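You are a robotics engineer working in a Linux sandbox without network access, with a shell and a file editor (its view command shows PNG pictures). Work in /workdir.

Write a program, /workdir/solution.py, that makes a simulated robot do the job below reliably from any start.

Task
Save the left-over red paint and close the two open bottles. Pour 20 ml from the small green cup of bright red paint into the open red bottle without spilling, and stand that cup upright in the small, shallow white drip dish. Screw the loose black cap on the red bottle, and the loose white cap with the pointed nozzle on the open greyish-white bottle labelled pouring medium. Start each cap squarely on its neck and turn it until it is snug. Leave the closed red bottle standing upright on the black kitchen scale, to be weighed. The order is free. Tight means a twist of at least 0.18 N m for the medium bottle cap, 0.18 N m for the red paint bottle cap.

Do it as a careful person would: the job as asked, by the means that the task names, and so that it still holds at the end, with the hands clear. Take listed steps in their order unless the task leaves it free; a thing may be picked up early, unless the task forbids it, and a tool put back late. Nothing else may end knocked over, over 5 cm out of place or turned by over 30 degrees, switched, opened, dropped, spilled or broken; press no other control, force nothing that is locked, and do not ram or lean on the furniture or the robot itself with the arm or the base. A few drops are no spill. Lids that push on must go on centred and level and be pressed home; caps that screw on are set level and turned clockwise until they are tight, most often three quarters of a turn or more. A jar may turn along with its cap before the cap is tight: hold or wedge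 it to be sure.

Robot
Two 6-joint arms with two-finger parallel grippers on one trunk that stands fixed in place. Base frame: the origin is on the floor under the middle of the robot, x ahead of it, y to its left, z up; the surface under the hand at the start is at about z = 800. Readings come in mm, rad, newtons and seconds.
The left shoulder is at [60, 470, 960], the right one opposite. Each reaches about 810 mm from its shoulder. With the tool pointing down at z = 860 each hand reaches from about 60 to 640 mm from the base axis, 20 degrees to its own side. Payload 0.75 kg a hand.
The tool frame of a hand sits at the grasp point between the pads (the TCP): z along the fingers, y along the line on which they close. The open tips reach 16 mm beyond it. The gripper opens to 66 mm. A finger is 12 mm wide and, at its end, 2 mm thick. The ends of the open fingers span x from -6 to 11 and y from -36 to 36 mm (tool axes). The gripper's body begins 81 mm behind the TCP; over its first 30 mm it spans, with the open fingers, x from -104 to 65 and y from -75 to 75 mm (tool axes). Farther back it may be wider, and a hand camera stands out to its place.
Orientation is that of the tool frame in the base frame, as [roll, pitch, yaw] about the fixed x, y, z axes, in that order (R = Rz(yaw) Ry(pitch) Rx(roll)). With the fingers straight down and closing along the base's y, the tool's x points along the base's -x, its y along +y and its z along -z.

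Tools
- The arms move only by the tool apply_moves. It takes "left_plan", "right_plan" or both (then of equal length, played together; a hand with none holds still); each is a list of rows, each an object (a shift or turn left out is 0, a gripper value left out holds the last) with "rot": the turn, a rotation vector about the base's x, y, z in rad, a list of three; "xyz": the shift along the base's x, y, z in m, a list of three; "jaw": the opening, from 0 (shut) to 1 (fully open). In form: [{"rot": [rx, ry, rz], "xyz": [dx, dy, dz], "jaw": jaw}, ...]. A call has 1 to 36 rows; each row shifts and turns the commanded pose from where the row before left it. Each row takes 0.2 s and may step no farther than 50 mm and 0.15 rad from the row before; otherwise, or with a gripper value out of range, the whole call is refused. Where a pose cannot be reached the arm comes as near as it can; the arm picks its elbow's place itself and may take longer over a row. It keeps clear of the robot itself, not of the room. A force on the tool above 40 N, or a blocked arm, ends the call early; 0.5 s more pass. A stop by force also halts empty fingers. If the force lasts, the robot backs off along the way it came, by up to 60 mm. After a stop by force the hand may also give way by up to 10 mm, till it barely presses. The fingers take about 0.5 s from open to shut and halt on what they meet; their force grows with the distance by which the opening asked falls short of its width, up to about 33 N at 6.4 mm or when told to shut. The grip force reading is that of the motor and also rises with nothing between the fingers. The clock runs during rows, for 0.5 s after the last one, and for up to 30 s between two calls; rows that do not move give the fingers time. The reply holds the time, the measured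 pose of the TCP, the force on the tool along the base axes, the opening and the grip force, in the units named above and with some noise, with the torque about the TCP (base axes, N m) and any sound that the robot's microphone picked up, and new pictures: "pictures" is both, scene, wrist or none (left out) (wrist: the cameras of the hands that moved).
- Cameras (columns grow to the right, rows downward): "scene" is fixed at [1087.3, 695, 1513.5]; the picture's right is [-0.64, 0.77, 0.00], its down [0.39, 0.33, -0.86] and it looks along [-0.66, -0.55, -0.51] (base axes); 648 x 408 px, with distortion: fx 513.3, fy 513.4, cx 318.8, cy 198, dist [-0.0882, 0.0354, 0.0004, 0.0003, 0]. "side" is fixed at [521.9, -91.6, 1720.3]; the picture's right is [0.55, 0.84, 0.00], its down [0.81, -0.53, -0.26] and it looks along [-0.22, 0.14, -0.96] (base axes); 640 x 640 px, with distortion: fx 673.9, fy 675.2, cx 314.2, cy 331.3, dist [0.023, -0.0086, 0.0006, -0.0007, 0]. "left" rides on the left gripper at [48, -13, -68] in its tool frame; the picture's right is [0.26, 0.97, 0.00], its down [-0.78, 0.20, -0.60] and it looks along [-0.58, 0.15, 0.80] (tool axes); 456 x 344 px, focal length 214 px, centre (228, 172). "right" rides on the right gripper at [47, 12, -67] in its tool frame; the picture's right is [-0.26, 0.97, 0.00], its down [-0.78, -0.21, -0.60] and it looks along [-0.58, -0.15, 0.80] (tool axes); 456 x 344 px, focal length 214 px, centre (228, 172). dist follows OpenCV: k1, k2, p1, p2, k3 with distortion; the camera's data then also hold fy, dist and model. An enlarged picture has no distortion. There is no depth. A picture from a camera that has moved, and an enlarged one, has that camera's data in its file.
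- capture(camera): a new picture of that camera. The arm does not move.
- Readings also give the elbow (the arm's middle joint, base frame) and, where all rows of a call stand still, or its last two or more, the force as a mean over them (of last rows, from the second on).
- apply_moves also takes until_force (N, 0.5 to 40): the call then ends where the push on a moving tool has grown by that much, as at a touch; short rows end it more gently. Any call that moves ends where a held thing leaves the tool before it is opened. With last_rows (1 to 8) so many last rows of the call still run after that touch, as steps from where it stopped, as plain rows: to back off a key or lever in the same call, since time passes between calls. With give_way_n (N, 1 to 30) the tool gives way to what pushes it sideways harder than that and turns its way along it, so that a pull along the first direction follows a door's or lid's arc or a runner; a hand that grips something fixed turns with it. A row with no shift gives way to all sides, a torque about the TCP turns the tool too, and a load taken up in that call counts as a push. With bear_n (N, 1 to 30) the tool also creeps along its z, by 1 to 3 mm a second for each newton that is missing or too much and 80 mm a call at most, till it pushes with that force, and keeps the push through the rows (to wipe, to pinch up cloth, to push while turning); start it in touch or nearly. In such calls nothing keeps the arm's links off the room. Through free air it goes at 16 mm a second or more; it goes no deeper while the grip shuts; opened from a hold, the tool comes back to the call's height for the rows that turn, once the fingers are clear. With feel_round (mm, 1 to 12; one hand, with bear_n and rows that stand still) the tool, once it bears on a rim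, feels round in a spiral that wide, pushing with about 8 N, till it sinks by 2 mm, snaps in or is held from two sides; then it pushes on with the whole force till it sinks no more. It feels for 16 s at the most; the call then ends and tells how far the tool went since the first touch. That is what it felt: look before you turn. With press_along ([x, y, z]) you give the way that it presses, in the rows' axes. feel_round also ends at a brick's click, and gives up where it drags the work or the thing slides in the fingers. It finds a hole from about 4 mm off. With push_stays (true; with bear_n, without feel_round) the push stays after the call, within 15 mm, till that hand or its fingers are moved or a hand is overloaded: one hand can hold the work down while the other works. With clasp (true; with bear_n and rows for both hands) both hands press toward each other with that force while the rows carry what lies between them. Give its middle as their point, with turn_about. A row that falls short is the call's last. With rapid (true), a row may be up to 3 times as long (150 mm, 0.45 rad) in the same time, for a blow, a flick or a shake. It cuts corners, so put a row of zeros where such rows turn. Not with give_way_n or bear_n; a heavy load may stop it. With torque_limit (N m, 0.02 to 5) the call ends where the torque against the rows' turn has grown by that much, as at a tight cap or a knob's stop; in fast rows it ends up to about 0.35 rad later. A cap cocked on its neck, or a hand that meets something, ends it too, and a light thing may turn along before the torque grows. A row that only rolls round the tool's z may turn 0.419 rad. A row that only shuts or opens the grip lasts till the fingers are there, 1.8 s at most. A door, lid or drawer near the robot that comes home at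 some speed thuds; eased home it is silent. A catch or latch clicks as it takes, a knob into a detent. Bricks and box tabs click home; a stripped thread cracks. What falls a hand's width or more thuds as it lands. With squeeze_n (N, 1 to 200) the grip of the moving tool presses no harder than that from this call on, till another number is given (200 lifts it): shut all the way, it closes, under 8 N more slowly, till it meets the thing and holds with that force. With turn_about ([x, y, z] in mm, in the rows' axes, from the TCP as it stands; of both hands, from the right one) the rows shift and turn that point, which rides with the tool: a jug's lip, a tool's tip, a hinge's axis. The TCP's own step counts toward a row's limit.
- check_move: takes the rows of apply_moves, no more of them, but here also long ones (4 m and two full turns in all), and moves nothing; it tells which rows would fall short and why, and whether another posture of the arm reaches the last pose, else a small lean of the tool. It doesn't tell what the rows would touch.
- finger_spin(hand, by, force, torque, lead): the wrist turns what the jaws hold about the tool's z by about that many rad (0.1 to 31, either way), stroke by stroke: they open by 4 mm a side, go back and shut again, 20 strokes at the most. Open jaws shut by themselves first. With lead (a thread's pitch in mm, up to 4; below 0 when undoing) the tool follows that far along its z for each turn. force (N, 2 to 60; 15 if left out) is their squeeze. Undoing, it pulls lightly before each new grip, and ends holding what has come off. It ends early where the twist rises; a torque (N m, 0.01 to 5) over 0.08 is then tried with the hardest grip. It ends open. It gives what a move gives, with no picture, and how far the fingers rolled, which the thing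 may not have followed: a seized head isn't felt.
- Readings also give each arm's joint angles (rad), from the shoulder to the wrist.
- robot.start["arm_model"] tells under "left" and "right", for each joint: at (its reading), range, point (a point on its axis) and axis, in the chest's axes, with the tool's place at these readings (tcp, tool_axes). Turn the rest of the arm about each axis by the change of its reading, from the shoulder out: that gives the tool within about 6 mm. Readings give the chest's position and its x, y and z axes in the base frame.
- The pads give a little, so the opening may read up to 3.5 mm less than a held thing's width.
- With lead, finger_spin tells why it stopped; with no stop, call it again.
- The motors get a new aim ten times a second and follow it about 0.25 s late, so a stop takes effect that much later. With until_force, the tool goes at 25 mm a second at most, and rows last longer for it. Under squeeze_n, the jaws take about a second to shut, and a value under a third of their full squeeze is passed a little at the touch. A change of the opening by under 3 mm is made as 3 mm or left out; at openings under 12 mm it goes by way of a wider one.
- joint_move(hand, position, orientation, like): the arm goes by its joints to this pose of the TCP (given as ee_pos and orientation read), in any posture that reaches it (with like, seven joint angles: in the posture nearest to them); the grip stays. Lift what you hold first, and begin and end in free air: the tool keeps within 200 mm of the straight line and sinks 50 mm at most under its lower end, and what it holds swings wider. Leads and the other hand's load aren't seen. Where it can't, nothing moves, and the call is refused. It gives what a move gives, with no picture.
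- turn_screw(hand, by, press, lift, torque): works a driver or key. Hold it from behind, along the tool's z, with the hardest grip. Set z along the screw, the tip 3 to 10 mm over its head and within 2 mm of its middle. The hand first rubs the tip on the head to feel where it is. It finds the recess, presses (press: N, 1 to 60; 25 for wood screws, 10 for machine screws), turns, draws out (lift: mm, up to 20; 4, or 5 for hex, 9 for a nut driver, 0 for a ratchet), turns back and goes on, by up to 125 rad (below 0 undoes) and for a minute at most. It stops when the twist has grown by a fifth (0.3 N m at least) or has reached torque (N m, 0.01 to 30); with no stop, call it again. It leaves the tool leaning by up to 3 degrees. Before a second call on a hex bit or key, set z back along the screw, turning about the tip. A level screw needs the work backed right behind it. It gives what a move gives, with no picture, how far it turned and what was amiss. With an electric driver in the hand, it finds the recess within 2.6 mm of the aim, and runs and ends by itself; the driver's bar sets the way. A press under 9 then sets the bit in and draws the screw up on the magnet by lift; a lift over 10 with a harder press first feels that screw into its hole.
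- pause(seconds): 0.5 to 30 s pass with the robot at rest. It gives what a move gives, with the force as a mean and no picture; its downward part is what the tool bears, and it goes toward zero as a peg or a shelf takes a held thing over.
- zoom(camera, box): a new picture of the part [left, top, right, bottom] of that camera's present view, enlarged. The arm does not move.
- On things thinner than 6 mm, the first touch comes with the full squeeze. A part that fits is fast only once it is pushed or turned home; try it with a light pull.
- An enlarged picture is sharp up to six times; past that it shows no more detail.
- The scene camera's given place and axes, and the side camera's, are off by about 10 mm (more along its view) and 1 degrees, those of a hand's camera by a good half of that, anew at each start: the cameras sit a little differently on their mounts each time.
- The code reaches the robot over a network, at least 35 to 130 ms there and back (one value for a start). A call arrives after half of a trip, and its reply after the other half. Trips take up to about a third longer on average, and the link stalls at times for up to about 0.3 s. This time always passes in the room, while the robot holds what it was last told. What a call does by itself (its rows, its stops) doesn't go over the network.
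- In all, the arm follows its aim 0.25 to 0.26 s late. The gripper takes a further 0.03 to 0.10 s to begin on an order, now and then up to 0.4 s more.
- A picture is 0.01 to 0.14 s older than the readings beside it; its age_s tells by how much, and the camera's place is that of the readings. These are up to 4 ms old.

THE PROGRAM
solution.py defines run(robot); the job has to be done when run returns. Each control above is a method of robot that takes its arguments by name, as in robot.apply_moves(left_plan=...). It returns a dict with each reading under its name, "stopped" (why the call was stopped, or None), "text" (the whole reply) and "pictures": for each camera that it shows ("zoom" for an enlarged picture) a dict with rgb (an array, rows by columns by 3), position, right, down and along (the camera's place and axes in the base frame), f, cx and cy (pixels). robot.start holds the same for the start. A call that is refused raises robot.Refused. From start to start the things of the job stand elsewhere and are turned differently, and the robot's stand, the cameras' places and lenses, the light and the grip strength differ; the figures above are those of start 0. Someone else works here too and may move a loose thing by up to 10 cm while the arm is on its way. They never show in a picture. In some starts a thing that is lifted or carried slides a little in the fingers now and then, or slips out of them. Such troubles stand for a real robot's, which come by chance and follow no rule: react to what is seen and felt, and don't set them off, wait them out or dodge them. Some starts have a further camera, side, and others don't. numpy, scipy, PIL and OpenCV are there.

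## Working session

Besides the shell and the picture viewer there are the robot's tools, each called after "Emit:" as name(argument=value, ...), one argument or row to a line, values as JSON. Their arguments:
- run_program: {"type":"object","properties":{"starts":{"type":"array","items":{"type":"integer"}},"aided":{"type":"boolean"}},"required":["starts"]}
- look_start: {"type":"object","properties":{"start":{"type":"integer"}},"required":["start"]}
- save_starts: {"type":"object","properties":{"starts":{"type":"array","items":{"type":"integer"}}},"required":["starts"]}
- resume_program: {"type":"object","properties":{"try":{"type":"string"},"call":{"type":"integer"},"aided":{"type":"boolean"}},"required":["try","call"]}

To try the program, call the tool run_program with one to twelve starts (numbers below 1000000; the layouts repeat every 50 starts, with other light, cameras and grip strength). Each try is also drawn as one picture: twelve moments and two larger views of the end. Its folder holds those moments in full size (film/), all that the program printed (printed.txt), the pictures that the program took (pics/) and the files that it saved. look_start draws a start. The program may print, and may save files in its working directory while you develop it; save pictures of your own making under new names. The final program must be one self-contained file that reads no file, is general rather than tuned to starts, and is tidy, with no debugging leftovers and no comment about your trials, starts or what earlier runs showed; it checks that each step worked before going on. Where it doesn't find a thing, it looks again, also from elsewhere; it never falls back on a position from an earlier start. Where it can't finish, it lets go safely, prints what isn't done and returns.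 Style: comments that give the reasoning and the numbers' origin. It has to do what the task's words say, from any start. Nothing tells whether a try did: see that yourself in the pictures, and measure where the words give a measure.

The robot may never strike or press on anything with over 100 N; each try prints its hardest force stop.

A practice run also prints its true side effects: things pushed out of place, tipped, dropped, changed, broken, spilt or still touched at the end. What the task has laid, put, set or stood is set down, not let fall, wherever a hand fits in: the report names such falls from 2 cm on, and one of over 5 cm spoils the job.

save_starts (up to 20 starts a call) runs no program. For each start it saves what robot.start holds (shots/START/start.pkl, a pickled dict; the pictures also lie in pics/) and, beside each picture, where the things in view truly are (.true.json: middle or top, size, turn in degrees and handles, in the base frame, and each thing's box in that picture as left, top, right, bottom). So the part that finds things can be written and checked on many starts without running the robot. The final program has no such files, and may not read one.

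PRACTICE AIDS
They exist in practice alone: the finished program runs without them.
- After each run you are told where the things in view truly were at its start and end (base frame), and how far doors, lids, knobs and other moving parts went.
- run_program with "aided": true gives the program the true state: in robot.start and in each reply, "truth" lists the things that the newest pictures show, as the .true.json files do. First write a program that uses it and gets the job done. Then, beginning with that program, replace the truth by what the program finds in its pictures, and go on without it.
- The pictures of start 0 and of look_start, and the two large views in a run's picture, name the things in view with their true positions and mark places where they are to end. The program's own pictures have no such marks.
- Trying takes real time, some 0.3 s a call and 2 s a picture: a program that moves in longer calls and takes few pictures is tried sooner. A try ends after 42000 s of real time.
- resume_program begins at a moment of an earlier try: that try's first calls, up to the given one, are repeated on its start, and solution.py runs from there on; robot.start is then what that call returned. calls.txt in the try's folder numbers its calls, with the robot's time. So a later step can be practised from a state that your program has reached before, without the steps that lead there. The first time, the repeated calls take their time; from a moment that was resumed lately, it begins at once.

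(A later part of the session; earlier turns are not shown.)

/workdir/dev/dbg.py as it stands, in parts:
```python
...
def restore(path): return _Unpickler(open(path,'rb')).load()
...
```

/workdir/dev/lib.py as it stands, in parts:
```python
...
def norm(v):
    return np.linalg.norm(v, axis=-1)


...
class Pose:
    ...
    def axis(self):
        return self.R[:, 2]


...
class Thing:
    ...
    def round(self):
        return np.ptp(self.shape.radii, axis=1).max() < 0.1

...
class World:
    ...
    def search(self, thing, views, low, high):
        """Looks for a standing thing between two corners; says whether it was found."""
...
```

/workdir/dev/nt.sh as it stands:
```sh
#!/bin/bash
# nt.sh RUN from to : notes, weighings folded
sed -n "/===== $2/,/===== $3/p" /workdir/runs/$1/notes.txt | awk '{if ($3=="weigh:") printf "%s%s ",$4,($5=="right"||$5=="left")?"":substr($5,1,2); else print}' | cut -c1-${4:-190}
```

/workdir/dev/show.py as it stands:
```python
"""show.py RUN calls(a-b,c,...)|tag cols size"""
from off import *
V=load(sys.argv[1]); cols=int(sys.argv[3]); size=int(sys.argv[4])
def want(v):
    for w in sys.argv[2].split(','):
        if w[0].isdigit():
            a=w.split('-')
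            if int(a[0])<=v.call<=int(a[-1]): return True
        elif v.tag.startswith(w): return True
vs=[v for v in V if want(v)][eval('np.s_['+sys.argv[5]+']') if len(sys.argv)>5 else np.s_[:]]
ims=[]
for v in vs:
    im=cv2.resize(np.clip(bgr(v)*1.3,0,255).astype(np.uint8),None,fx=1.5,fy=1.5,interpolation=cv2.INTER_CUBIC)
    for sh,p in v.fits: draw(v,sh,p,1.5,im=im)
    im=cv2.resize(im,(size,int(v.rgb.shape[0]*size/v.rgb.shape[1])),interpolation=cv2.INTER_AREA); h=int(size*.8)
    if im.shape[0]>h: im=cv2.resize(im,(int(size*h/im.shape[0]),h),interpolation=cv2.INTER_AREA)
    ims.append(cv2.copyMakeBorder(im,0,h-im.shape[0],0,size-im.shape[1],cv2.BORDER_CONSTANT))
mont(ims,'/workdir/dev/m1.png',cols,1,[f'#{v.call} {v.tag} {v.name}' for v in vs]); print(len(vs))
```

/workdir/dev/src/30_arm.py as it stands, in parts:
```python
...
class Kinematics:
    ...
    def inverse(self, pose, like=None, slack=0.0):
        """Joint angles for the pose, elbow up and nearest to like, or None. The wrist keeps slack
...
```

```bash
cd /workdir; dev/nt.sh 033_start69 5 6 | sed -n '28,42p;62,90p;108,140p' | cut -c1-200; python3 dev/show.py 033_start69 438-440,511-516 3 600
```

```text
 635.9 #414 jaws: left (0, 28) -> 57.0 F 25.2 
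 638.4 #416 jaws: right (66.0,) -> 65.5 F 0.0 
 643.1 #418   settle right [ 363. -249.  884.] [-2.2 -0.7 -4.8] -> [ 0.6 -0.1  0.5] 0.2deg n 1 F [3. 2. 7.]
 643.1 #421 refresh:right,white cap False 
 643.1 #424 measure:white cap,right at [ 362.8 -248.7  800. ] moved [ 0.2 -0.   0. ] [0. 0. 0.] deg tilt 0.0 like 0.41 true-mine [ 7.2 -1.3 -0.8] tilt 0 
 646.5 #425   settle right [ 363. -249.  869.] [ 0.1 -0.6 -0.6] -> [ 0.1 -0.6 -0.6] 0.2deg n 0 F [2. 2. 7.]
 653.6 #430   settle right [ 363. -249.  820.] [-0.6 -0.4  1. ] -> [0.6 0.2 0.6] 0.5deg n 4 F [0. 2. 2.]
 656.6 #431 jaws: right (0, 15) -> 36.3 F 12.9 
 659.8 #433   settle right [ 361. -250.  838.] [1.9 1.4 3.7] -> [-0.4 -0.3  0.1] 0.4deg n 1 F [ -1.  -1. -10.]
 659.8 #433 take:white cap  
 663.5 #434   settle right [ 361. -249. 1005.] [ 0.   1.2 -2.8] -> [ 0.   1.2 -2.8] 0.1deg n 0 F [ -0.  -0. -10.]
 669.7 #435   settle right [ 402. -202. 1005.] [-0.3 -0.1 -1.3] -> [-0.3 -0.1 -1.3] 0.5deg n 0 F [-14. -11.  -7.]
 675.9 #436   settle right [ 443. -154. 1005.] [ 0.3 -0.7  0.6] -> [ 0.3 -0.7  0.6] 0.4deg n 0 F [-17. -15.  -7.]
 675.9 #436 carry:right  
 675.9 #440 measure_held:white cap,right at [ 439.4 -153.3  985.9] moved [-2.1  0.9 -0.4] [ 0.8 -0.5  0. ] deg tilt 0.3 like 0.32 true-mine [ 7.7 -1.7  0.3] tilt 0 
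 745.8 #487 jaws: left (0, 28) -> 57.0 F 25.1 
 748.3 #489 jaws: right (66.0,) -> 65.9 F 0.1 
 752.1 #490   settle right [ 386. -228.  884.] [-1.5  1.4  1.4] -> [-1.5  1.4  1.4] 0.5deg n 0 F [ 1. -1.  5.]
 752.1 #493 refresh:right,white cap False 
 752.1 #496 measure:white cap,right at [ 387.4 -227.8  800. ] moved [0.9 0.6 0. ] [0. 0. 0.] deg tilt 0.0 like 0.37 true-mine [ 6.6 -2.2 -0.8] tilt 0 
 755.5 #497   settle right [ 387. -228.  869.] [ 0.5 -0.1 -0.5] -> [ 0.5 -0.1 -0.5] 0.5deg n 0 F [4. 2. 7.]
 762.7 #502   settle right [ 387. -228.  820.] [ 1.  -1.1  0.5] -> [0.3 0.4 0.7] 0.5deg n 4 F [-9. -4.  2.]
 765.7 #503 jaws: right (0, 15) -> 36.3 F 13.0 
 767.7 #504   settle right [ 388. -227.  840.] [ 0.2  0.9 -0.6] -> [ 0.2  0.9 -0.6] 0.2deg n 0 F [ -2.  -0. -10.]
 767.7 #504 take:white cap  
 771.4 #505   settle right [ 388. -228. 1005.] [-1.  -0.4 -1.3] -> [-1.  -0.4 -1.3] 0.2deg n 0 F [-1. -1. -9.]
 780.2 #507   settle right [ 416. -192. 1005.] [ 0.3 -0.9 -0.3] -> [ 0.3 -0.9 -0.3] 0.1deg n 0 F [-14. -11.  -7.]
 789.0 #509   settle right [ 445. -155. 1005.] [1.5 1.5 0.2] -> [1.5 1.5 0.2] 0.3deg n 0 F [-14. -12.  -6.]
 789.0 #509 carry:right  
 789.0 #513 measure_held:white cap,right at [ 441.6 -156.2  984.9] moved [-2.1  0.3 -0.4] [ 0.1  1.5 -0. ] deg tilt 1.3 like 0.32 true-mine [ 5.9 -1.9  0.3] tilt 1 
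 789.0 #516 measure:medium bottle,right at [ 470.7 -149.2  800.4] moved [0.3 1.7 0.3] [ 0.4  1.  -0. ] deg tilt 0.6 like 0.34 true-mine [ 7.5 -1.8 -0.4] tilt 0 
 796.1 #519   settle right [ 472. -149.  972.] [ 0.6 -0.8  0.9] -> [-0.1  0.   0.6] 0.3deg n 2 F [-4. -2. -0.]
 799.3 #521   settle right [ 472. -149.  964.] [ 1.   1.7 -2.3] -> [-0.3  0.6  0.3] 0.6deg n 1 F [17. 12.  4.]
 802.9 #523 jaws: right (0,) -> 35.9 F 32.1 
 805.9 #524   bear right [6] {} moved [ 0.4  0.3 -0.4] z 978.8 rolled -0.00 T [0.11, 0.02, 0.02] None
 811.5 #525   bear right [6] {'feel_round': 4} moved [ 2.2  1.8 -6.1] z 972.7 rolled 0.00 T [0.08, 0.06, 0.03]  hand): it sank and bears again, or is held fr
 813.8 #526   bear right [5.  2.5] {'torque_limit': 0.3} moved [ 0.8 -1.3  0.1] z 972.8 rolled 0.47 T [-0.16, -0.03, -0.11] hand): the torque grew by the amount asked; th
 821.6 #527   bear right [ 2.   -0.57] {} moved [-0.4  1.3 -1.2] z 971.6 rolled -0.59 T [-0.24, 0.13, -0.06] None
 826.4 #530   settle right [ 477. -150. 1006.] [ 0.6  0.2 -0.5] -> [ 0.6  0.2 -0.5] 0.1deg n 0 F [-22. -18. -11.]
 828.4 #531   settle right [ 451. -152. 1006.] [-1.3 -0.8  0.3] -> [-1.3 -0.8  0.3] 0.3deg n 0 F [23. 17.  8.]
 828.4 #531 carry:right  
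 828.4 #535 measure_held:white cap,right at [ 447.7 -152.1  986.5] moved [-2.1 -0.5  1.6] [-1.2 10.1  0. ] deg tilt 11.7 like 0.32 true-mine [ 5.5 -1.6  0.2] tilt 10 
 832.8 #536   settle right [ 388. -228. 1005.] [0.3 0.2 0.3] -> [0.3 0.2 0.3] 0.2deg n 0 F [12. 11.  4.]
 836.2 #537   settle right [ 388. -228.  839.] [ 0.2  0.7 -0.6] -> [ 0.2  0.7 -0.6] 0.2deg n 0 F [4. 3. 6.]
 894.8 #579 jaws: left (0, 28) -> 56.6 F 25.2 
 897.3 #581 jaws: right (66.0,) -> 65.9 F 0.0 
 901.1 #582   settle right [ 387. -228.  884.] [0.6 1.1 0.2] -> [0.6 1.1 0.2] 0.3deg n 0 F [2. 2. 6.]
 901.1 #585 refresh:right,white cap False 
 901.1 #588 measure:white cap,right at [ 386.4 -227.5  800. ] moved [-0.3  0.4  0. ] [0. 0. 0.] deg tilt 0.0 like 0.36 true-mine [ 6.6 -1.5 -0.8] tilt 0 
 904.5 #589   settle right [ 386. -227.  869.] [0.7 0.2 0.9] -> [0.7 0.2 0.9] 0.4deg n 0 F [3. 1. 6.]
 908.1 #591   settle right [ 386. -227.  820.] [-1.  -0.1  0.4] -> [-0.3  0.2  1. ] 0.3deg n 1 F [4. 2. 4.]
 911.1 #592 jaws: right (0, 15) -> 36.3 F 13.0 
 913.1 #593   settle right [ 385. -229.  838.] [ 0.3 -0.6  0.5] -> [ 0.3 -0.6  0.5] 0.5deg n 0 F [-2. -0. -9.]
 913.1 #593 take:white cap  
 916.8 #594   settle right [ 385. -228. 1005.] [0.6 0.2 0.5] -> [0.6 0.2 0.5] 0.1deg n 0 F [-1.  1. -9.]
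 925.6 #596   settle right [ 416. -192. 1005.] [ 0.7 -0.3  0.2] -> [ 0.7 -0.3  0.2] 0.3deg n 0 F [-12.  -8.  -6.]
 934.4 #598   settle right [ 446. -155. 1005.] [-0.   1.2  0.7] -> [-0.   1.2  0.7] 0.4deg n 0 F [-18. -15.  -8.]
 934.4 #598 carry:right  
 934.4 #602 measure_held:white cap,right at [ 447.1 -156.3  986.6] moved [-1.3  0.   0. ] [ 0.   0.2 -0. ] deg tilt 0.6 like 0.32 true-mine [ 6.2 -1.8 -0.4] tilt 1 
 934.4 #605 measure:medium bottle,right at [ 472.  -150.8  800.4] moved [0.1 0.3 0.5] [-0.1  1.  -0. ] deg tilt 0.8 like 0.34 true-mine [ 7.2 -1.  -0.4] tilt 0 
 942.8 #609   settle right [ 474. -149.  972.] [-0.9  0.   0.7] -> [-0.2 -1.1  0.9] 0.1deg n 3 F [-15. -12.  -6.]
 946.0 #611   settle right [ 474. -149.  964.] [ 4.9  3.  -0.4] -> [ 0.3 -0.6  0.3] 0.7deg n 1 F [23. 17.  6.]
 949.6 #613 jaws: right (0,) -> 35.9 F 31.9 
 952.6 #614   bear right [6] {} moved [-0.  -0.3 -0.1] z 979.7 rolled 0.00 T [0.19, -0.34, -0.04] None
 960.4 #615   bear right [6] {'feel_round': 4} moved [ 0.7 -0.9 -9. ] z 970.7 rolled -0.01 T [-0.38, 0.48, 0.06]  hand): it sank and bears again, or is held fr
 968.2 #616   bear right [5.  2.5] {'torque_limit': 0.3} moved [ 0.3  0.8 -2. ] z 968.7 rolled 2.49 T [0.17, -0.14, 0.08] None
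 969.6 #617 jaws: right (0,) -> 35.9 F 32.2 
 976.8 #618   bear right [5.   2.92] {'torque_limit': 0.3} moved [ 0.9 -0.3 -1.9] z 966.8 rolled 2.22 T [-0.07, 0.22, -0.06]  hand): the torque grew by the amount asked; t
 979.2 #620 jaws: right (np.float64(51.4),) -> 51.1 F 0.0 
 987.6 #622   settle right [ 474. -149.  968.] [-2.4  0.4 -4.5] -> [ 0.4  0.2 -0.6] 0.7deg n 1 F [24. 17.  5.]
 989.2 #623 jaws: right (0,) -> 35.9 F 33.5 
 990.3 #624   bear right [5.  1.8] {'torque_limit': 0.3} moved [-1.2 -0.3 -0.1] z 968.7 rolled 0.02 T [0.21, -0.36, -0.29] hand): the torque grew by the amount asked; th
 991.9 #625 jaws: right (66.0,) -> 65.9 F 0.0 
1001.9 #628 release:right  
1003.3 #629 jaws: left (66.0,) -> 65.9 F 0.0 
1014.3 #633 release:left  
1014.3 #635 measure:medium bottle at [ 471.1 -150.   800. ] moved [1.3 2.4 0. ] [0. 0. 0.] deg tilt 0.0 like 0.40 true-mine [  6.9  -2.  -17.1] tilt 0 
9
```

View /workdir/dev/m1.png

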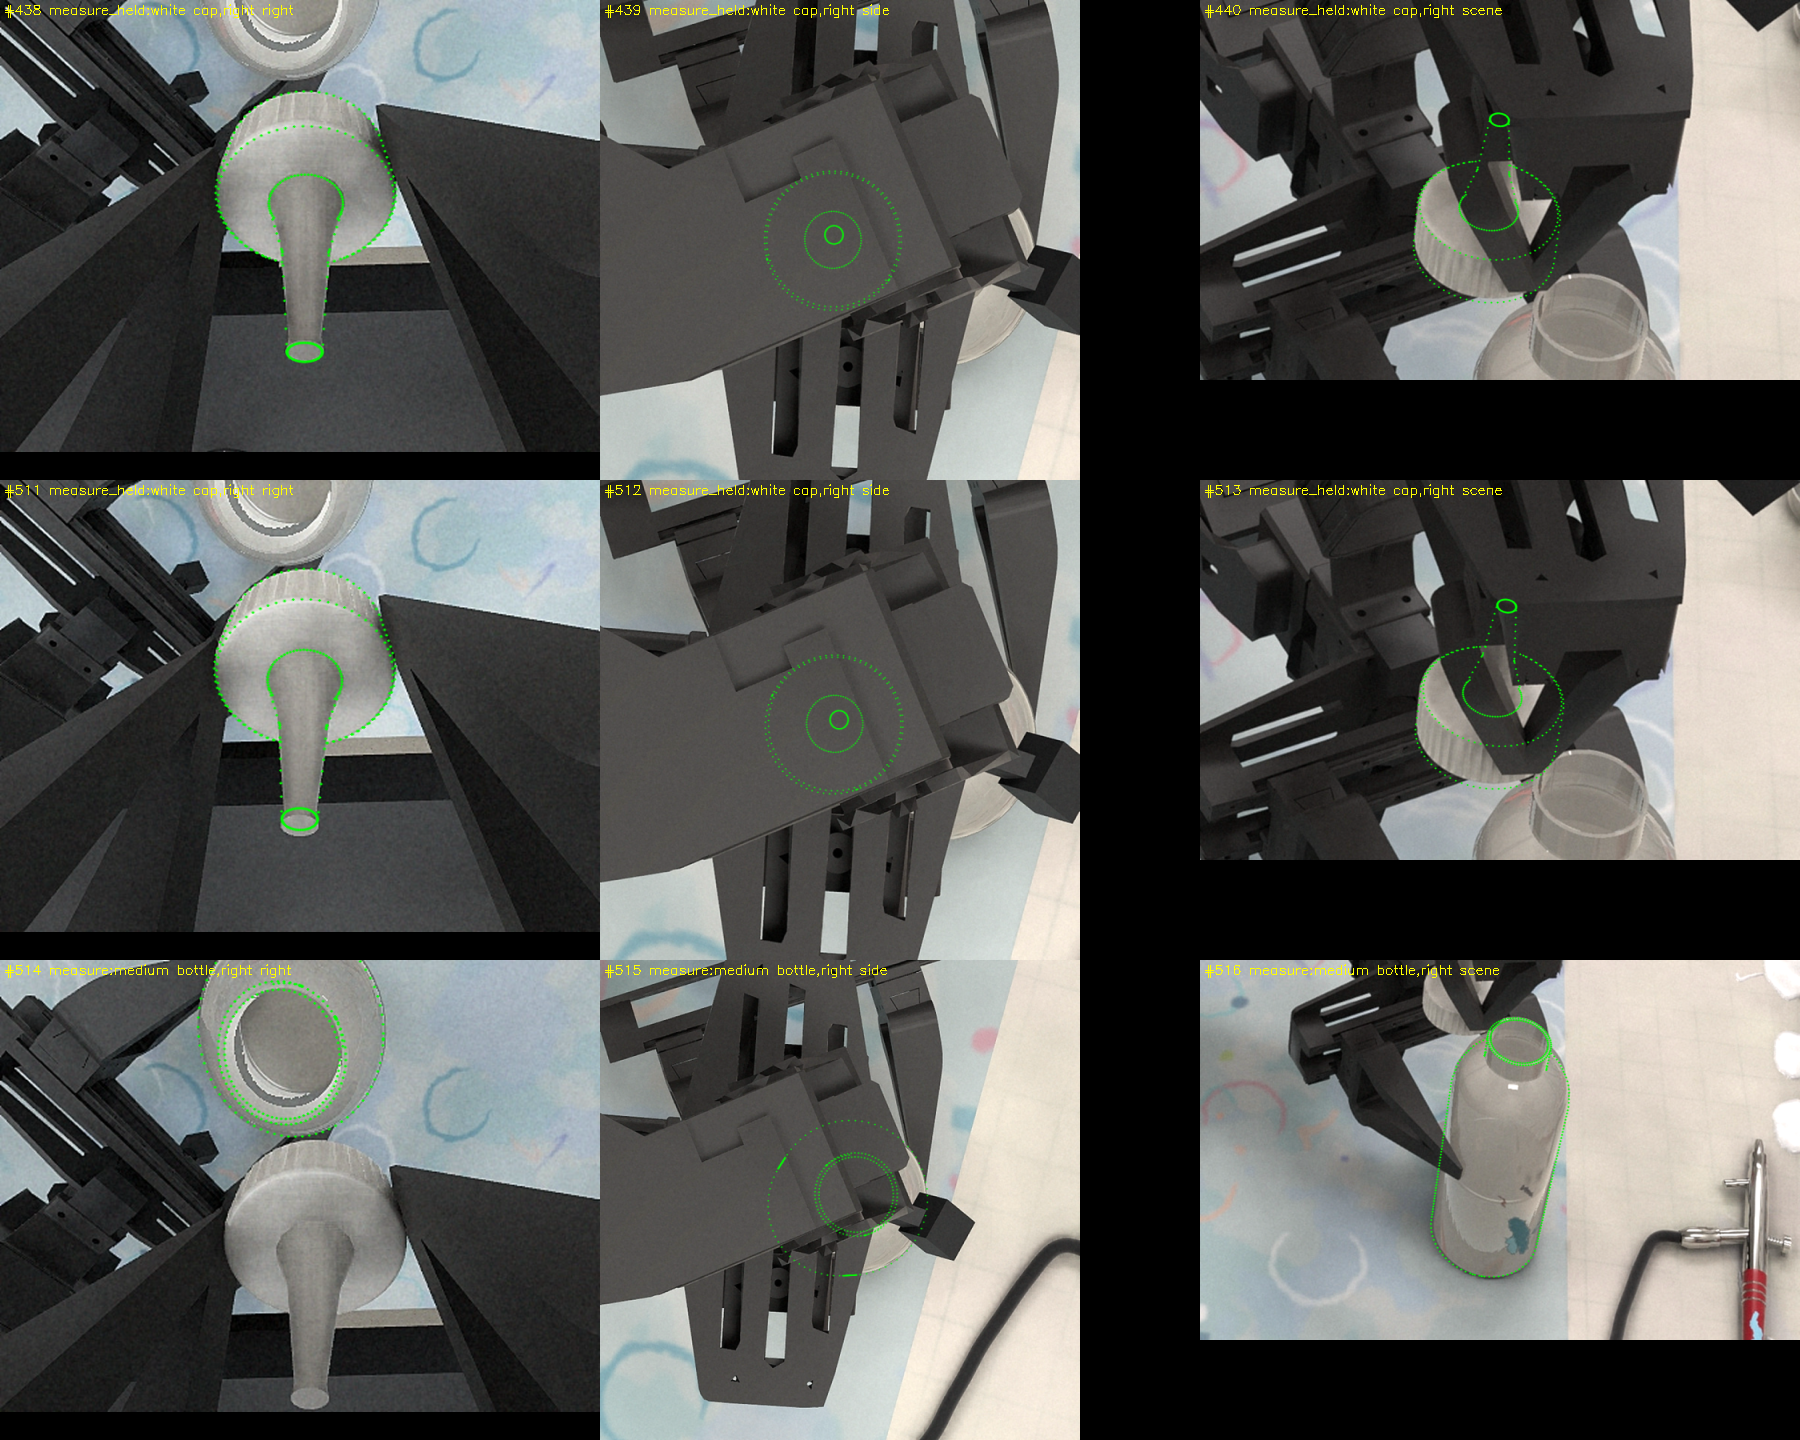

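```bash
cd /workdir; cat > dev/t9.py <<'E'
from t10 import *
for run in sorted(glob.glob('/workdir/runs/033*')+glob.glob('/workdir/runs/029*')):
    if not os.path.exists(run+'/log.pkl'): continue
    V=restore(run+'/log.pkl'); out=[]
    for v in V:
        if v.tag.startswith('measure_held') and 'cap' in v.tag and v.name in('left','right'):
            tool=v.postures[v.name=='right'].tool; h=tool.inverse()*v.fits[0][1]
            out.append('%s%s#%d %s %.0f°'%(v.tag[13],v.name[0],v.call,h.p.round(1),np.degrees(np.arccos(-h.axis[2]))))
    print(run[-2:],' | '.join(out))
E
python3 dev/t9.py; grep -h "bear.*\[6\]\|\[5.  2.5\]" runs/033*/notes.txt | awk '{print $2,$4,$5,$6,$7,$8,$9,$10,$11,$12,$13,$14,$15,$16,$17}' | cut -c1-100 | paste - - - | cut -c1-260 | head -20
```

```text
60 br#248 [-6.9 -0.2 17.8] 34° | br#322 [-1.2 -0.1 18.2] 1° | wr#423 [-0.   0.6 17.2] 0°
61 bl#214 [ 8.6  1.2 20.2] 35° | br#315 [-0.5 -0.6 21. ] 2° | wr#507 [-1.7  0.1 17.9] 0° | wr#528 [-1.4  0.3 17.7] 0°
63 br#347 [ 4.2  0.8 20.8] 2° | br#355 [ 4.5  0.9 21.2] 3° | br#429 [ 2.1  0.8 17.8] 1° | wr#580 [ 0.9 -0.6 19.2] 2°
64 br#259 [-0.5  0.4 18.4] 4° | wr#393 [-0.1  0.6 18. ] 1° | wr#421 [-0.   0.2 17.4] 2°
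65 br#260 [ 0.5  0.3 19.8] 2° | wr#421 [-4.   0.1 19.1] 11° | wr#429 [-4.3  0.3 19.4] 10° | wr#496 [ 1.2  0.3 17.4] 1°
66 br#283 [ 0.6  0.4 21.2] 1° | wr#481 [-2.   0.1 20.2] 1°
67 br#277 [ 1.6  0.  20.7] 1° | wr#442 [-3.1 -0.6 18.7] 2°
68 br#266 [ 0.1  0.4 17.8] 1° | wr#406 [ 1.   0.3 20.2] 0°
69 br#283 [-1.  -0.7 20. ] 1° | wr#438 [-3.8 -1.3 18.7] 0° | wr#446 [-4.6 -0.6 18.7] 0° | wr#511 [-2.2 -0.6 20. ] 1° | wr#533 [-4.4 -0.6 18.5] 12° | wr#541 [-4.1 -0.4 18.7] 12° | wr#600 [ 0.2 -0.2 17.7] 1°
70 
71 br#299 [-1.4 -0.1 18.7] 1° | wr#445 [ 2.1 -0.3 18.4] 0°
72 br#389 [ 0.8  0.4 20.4] 1° | wr#540 [ 0.9 -0.1 17.2] 1° | wr#564 [ 0.8 -0.1 17.1] 1°
73 br#242 [-6.4  0.6 19.4] 34° | br#333 [-1.1 -0.7 18.2] 2° | wr#509 [-1.1 -0.5 19.4] 2°
#298 right [6] {} moved [-0. -0.1 -0.2] z 969.8 rolled -0.00 T [0.05, -0.03,	#299 right [6] {'feel_round': 4} moved [-0.7 -0.1 -9.6] z 960.2 rolled 0.00 T [-0.36,	#300 right [5. 2.5] {'torque_limit': 0.3} moved [ 0.6 1.5 -2.6] z 957.6 rolled 2.50
#493 right [6] {} moved [ 0.1 0. -3.7] z 971.2 rolled 0.00 T [-0.63,	#494 right [5. 2.5] {'torque_limit': 0.3} moved [-1.4 -1. -2.3] z 968.9 rolled 2.50 T	#287 right [6] {} moved [-0.1 -0.6 -9.4] z 960.1 rolled -0.00 T [-0.72, 0.14,
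#288 right [5. 2.5] {'torque_limit': 0.3} moved [ 0.5 1. -1.8] z 958.3 rolled 2.50	#453 right [6] {} moved [-0.1 -0.2 -6. ] z 969.1 rolled 0.00 T [-0.76,	#454 right [5. 2.5] {'torque_limit': 0.3} moved [-2.4 -0.9 -2.4] z 966.7 rolled 2.50 T
#276 right [6] {} moved [ 0.1 -0.4 -9.5] z 956.9 rolled 0.00 T [-0.68,	#277 right [5. 2.5] {'torque_limit': 0.3} moved [-0.1 0.5 -1.7] z 955.2 rolled 2.49 T	#420 right [6] {} moved [0.2 0.1 0.1] z 980.9 rolled 0.00 T [-0.39, 0.44,
#421 right [6] {'feel_round': 4} moved [-1.2 -2.6 -8.8] z 972.1 rolled -0.00 T [-0.38,	#422 right [5. 2.5] {'torque_limit': 0.3} moved [ 1.6 0.4 -1.9] z 970.2 rolled 2.50	#296 right [6] {} moved [ 0.3 -0.1 -6.2] z 960.0 rolled 0.00 T [-0.11,
#297 right [5. 2.5] {'torque_limit': 0.3} moved [-0.8 -1.3 -1.8] z 958.3 rolled 2.50 T	#524 right [6] {} moved [ 0.4 0.3 -0.4] z 978.8 rolled -0.00 T [0.11,	#525 right [6] {'feel_round': 4} moved [ 2.2 1.8 -6.1] z 972.7 rolled 0.00 T
#526 right [5. 2.5] {'torque_limit': 0.3} moved [ 0.8 -1.3 0.1] z 972.8 rolled 0.47	#614 right [6] {} moved [-0. -0.3 -0.1] z 979.7 rolled 0.00 T [0.19, -0.34,	#615 right [6] {'feel_round': 4} moved [ 0.7 -0.9 -9. ] z 970.7 rolled -0.01
#616 right [5. 2.5] {'torque_limit': 0.3} moved [ 0.3 0.8 -2. ] z 968.7 rolled	#313 right [6] {} moved [-0.2 -0.9 -9.1] z 957.6 rolled 0.01 T [-0.72, 0.16,	#314 right [5. 2.5] {'torque_limit': 0.3} moved [-0.6 -1.1 -2.2] z 955.4 rolled 2.49 T
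#459 right [6] {} moved [ 0.1 0.6 -5.3] z 969.4 rolled 0.00 T [-0.69,	#460 right [5. 2.5] {'torque_limit': 0.3} moved [ 2.2 0.9 -1.9] z 967.6 rolled 2.49	#401 right [6] {} moved [ 0.5 -0.5 -7.8] z 960.4 rolled -0.00 T [-0.74,
#402 right [5. 2.5] {'torque_limit': 0.3} moved [ 0.2 1. -2. ] z 958.4 rolled	#556 right [6] {} moved [ 0.4 0.1 -0.2] z 977.9 rolled -0.00 T [-0.4,	#557 right [6] {'feel_round': 4} moved [ 3.3 2.9 -0.4] z 977.5 rolled 0.02 T
#579 right [6] {} moved [-0.1 -0.1 0.4] z 978.5 rolled 0.00 T [-0.41, 0.48,	#580 right [6] {'feel_round': 4} moved [-0.8 -3.6 -9.5] z 969.1 rolled -0.02 T [-0.15,	#581 right [5. 2.5] {'torque_limit': 0.3} moved [ 1. 0.6 -3. ] z 966.1 rolled
#346 right [6] {} moved [-0.9 0.5 -7.9] z 957.6 rolled -0.00 T [-0.59, 0.22,	#347 right [5. 2.5] {'torque_limit': 0.3} moved [-0.6 -1.1 -2.2] z 955.4 rolled 2.49 T	#522 right [6] {} moved [ 0.1 0. -0.3] z 979.7 rolled -0.00 T [-0.17,
#523 right [6] {'feel_round': 4} moved [ 2.2 3.6 -9.1] z 970.5 rolled 0.01 T	#524 right [5. 2.5] {'torque_limit': 0.3} moved [ 0.6 -0.5 -2.7] z 967.8 rolled 2.50	
```

```bash
cd /workdir; python3 - <<'E'
import re,glob,numpy as np
for f in sorted(glob.glob('runs/029*/notes.txt')+glob.glob('runs/03[0-3]*/notes.txt')):
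    if 'start70' in f: continue
    for l in open(f):
        m=re.search(r'settle .*-> \[(.*?)\] ([\d.]+)deg',l)
        if m:
            d=np.linalg.norm([float(x) for x in m.group(1).split()])
            if d>4.5 or float(m.group(2))>2.5: print(f[5:16],l.strip()[:150])
E
cat dev/mock.py dev/mock_extra.py
```

```text
029_start64 704.9 #414   settle right [ 482. -159. 1006.] [ 7.6 -0.9  6.8] -> [ 4.   3.4 11.8] 2.3deg n 6 F [-21. -14.  -9.]
029_start64 720.4 #430   settle right [ 482. -160.  972.] [3.4 1.8 7.8] -> [1.9 0.6 4.1] 1.1deg n 3 F [3. 2. 2.]
033_start69 111.6 #44   settle left [387.  -1. 975.] [ 0.4 -2.9  2.5] -> [ 1.7 -0.4  4.3] 0.6deg n 6 F [ 4. -5.  5.]
"""Planner test with ideal arms and perfect knowledge."""
from layouts import *
import lib, traceback
TRUE={'scale':'kitchen scale','cup':'red paint cup','dish':'shallow drip dish','red bottle':'red paint bottle','medium bottle':'pouring medium bottle','black cap':'red paint bottle cap','white cap':'medium bottle cap'}
class Robot:
    class Refused(Exception): pass
    def __init__(s,start): s.start=pickle.load(open(f'/workdir/shots/{start}/start.pkl','rb'))
    def pause(s,seconds): return {}
EV=[]; ST={}
def joints(self):
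    if not hasattr(self,'q'): self.q=Arm.read_joints0(self); self.g=66
    return self.q.copy()
Arm.read_joints0=Arm.read_joints; Arm.read_joints=lambda self,pose=None: joints(self)
Arm.gap=property(lambda self:(joints(self),self.g)[1])
def follow(self,path,rest=1):
    W=ST['job'].world
    room=Room(W,self,[self.load] if self.load else [])
    for q in path:
        if (q<self.kin.low).any() or (q>self.kin.high).any(): EV.append('RANGE')
        if not ST.get('close'):
            c=room.clearance(q,self.g)
            if c<ST['least'][0] and not (self.g==66 and c>-3 and -self.kin.forward(q).axis[2]<0.2 and self.kin.forward(q).p[2]<900 or self.kin.forward(q).p[2]>950 and ST['step'].startswith('close') and c>-3): ST['least']=(float(round(c,1)),ST['step'],self.name)
        self.command=self.q=np.array(q); ST['rows']+=1
Arm.follow=Arm.play=follow
Arm.reset=lambda self,q: follow(self,[q])
def jaws(self,gap,squeeze=200):
    self.g=gap
    if gap==0:
        t=self.load
        if t.carrier: self.g=35.; return
        z=t.pose.inverse().at(self.pose.at(PAD))[2]
        self.g=2*np.interp(z,t.shape.heights,t.shape.radii.mean(1))-2
        EV.append('%s:%s%.1f'%(self.name[0].upper(),t.name.split()[0][:3],np.arccos(-self.pose.axis[2].clip(-1,1))))
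Arm.jaws=jaws
Eyes.look=lambda *a: None
def survey(self):
    [a.reset(a.parking) for a in self.arms.values()]; self.ready=True
Eyes.survey=survey
def find_all(self,*a):
    for n,t in self.things.items():
        if t.pose is None and not t.joined:
            d=ST['T'][TRUE[n]]; t.pose=Pose(np.r_[d['centre'][:2],800],rot_z(np.radians(d.get('yaw',0)+{'cup':19,'scale':90}.get(n,0))))
    rng=ST['rng']
    if rng and not ST.get('moved'):
        ST['moved']=1
        t=self.things[rng.choice(['cup','red bottle','medium bottle','black cap','white cap','dish'])]
        for _ in range(100):
            p=t.pose.p+heading(rng.uniform(0,6.3))*rng.uniform(40,100); sc=self.things['scale'].pose.p
            if sc[0]-150+t.shape.radius<p[0]<sc[0]+200 and all(norm(o.pose.at(o.shape.skin)[:,:2]-p[:2]).min()>t.shape.radius+15 for o in self.others(t)) and self.on_surface(p)[2]==800:
                t.pose=Pose(p,t.pose.R); EV.append('moved '+t.name); break
World.find_all=find_all; Eyes.quarters=lambda *a:[]
World.refresh=lambda *a,**k: False
World.measure=lambda *a,**k: None
World.measure_held=lambda *a,**k: None
Job.weigh=lambda *a: 150+27*ST.get('poured',0)
def dose(self,arm,pouring,poured,first):
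    ST['poured']=1
    self.tip(arm,pouring,0,60,20); EV.append('q45=%.1f,%.1f'%tuple(arm.joints[3:5])); self.tip(arm,pouring,60,80,20); self.tip(arm,pouring,80,0,20)
Job.dose=dose
exec(open('/workdir/dev/mock_extra.py').read())
_lk=Planner.lookouts
def lk(*a):
    q=list(_lk(*a))
    if len(q)<2: EV.append('LOOKOUTS%d'%len(q))
    return q
Planner.lookouts=lk
_steps=Job.steps
def steps(self):
    ST['job']=self
    def wrap_(n,f):
        def g():
            ST['step']=n; EV.append('|'); return f()
        return g
    return [(n,wrap_(n,f)) for n,f in _steps(self)]
Job.steps=steps
if __name__=='__main__':
  for s in eval(sys.argv[1]):
    EV.clear(); ST.clear(); ST.update(T=layout(s%50),least=(99,),rows=0,rng=np.random.default_rng(s) if s>=50 else None); t0=time.time()
    try: lib.run(Robot(s%50))
    except Exception: traceback.print_exc()
    print(s,' '.join(EV),ST['least'],ST['rows'],'rows %.0fs'%(time.time()-t0),flush=True)
def bear(self,n,angle=0,**k):
    if not angle:
        if self.load.carrier is self:
            b=[a.load for a in ST['job'].arms.values() if a is not self][0]
            self.follow([self.kin.inverse(self.pose.shifted(UP*(b.pose.p[2]+b.shape.height-9.4-self.load.pose.p[2])),self.joints)]); ST['tw']=0
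        return None
    stop=ST['tw']+angle>4.8; angle=min(angle,max(0.3,4.8-ST['tw']))
    self.follow([self.joints+self.roll(angle)]); ST['tw']+=angle
    return 'torque grew' if stop else None
Arm.bear=bear
```

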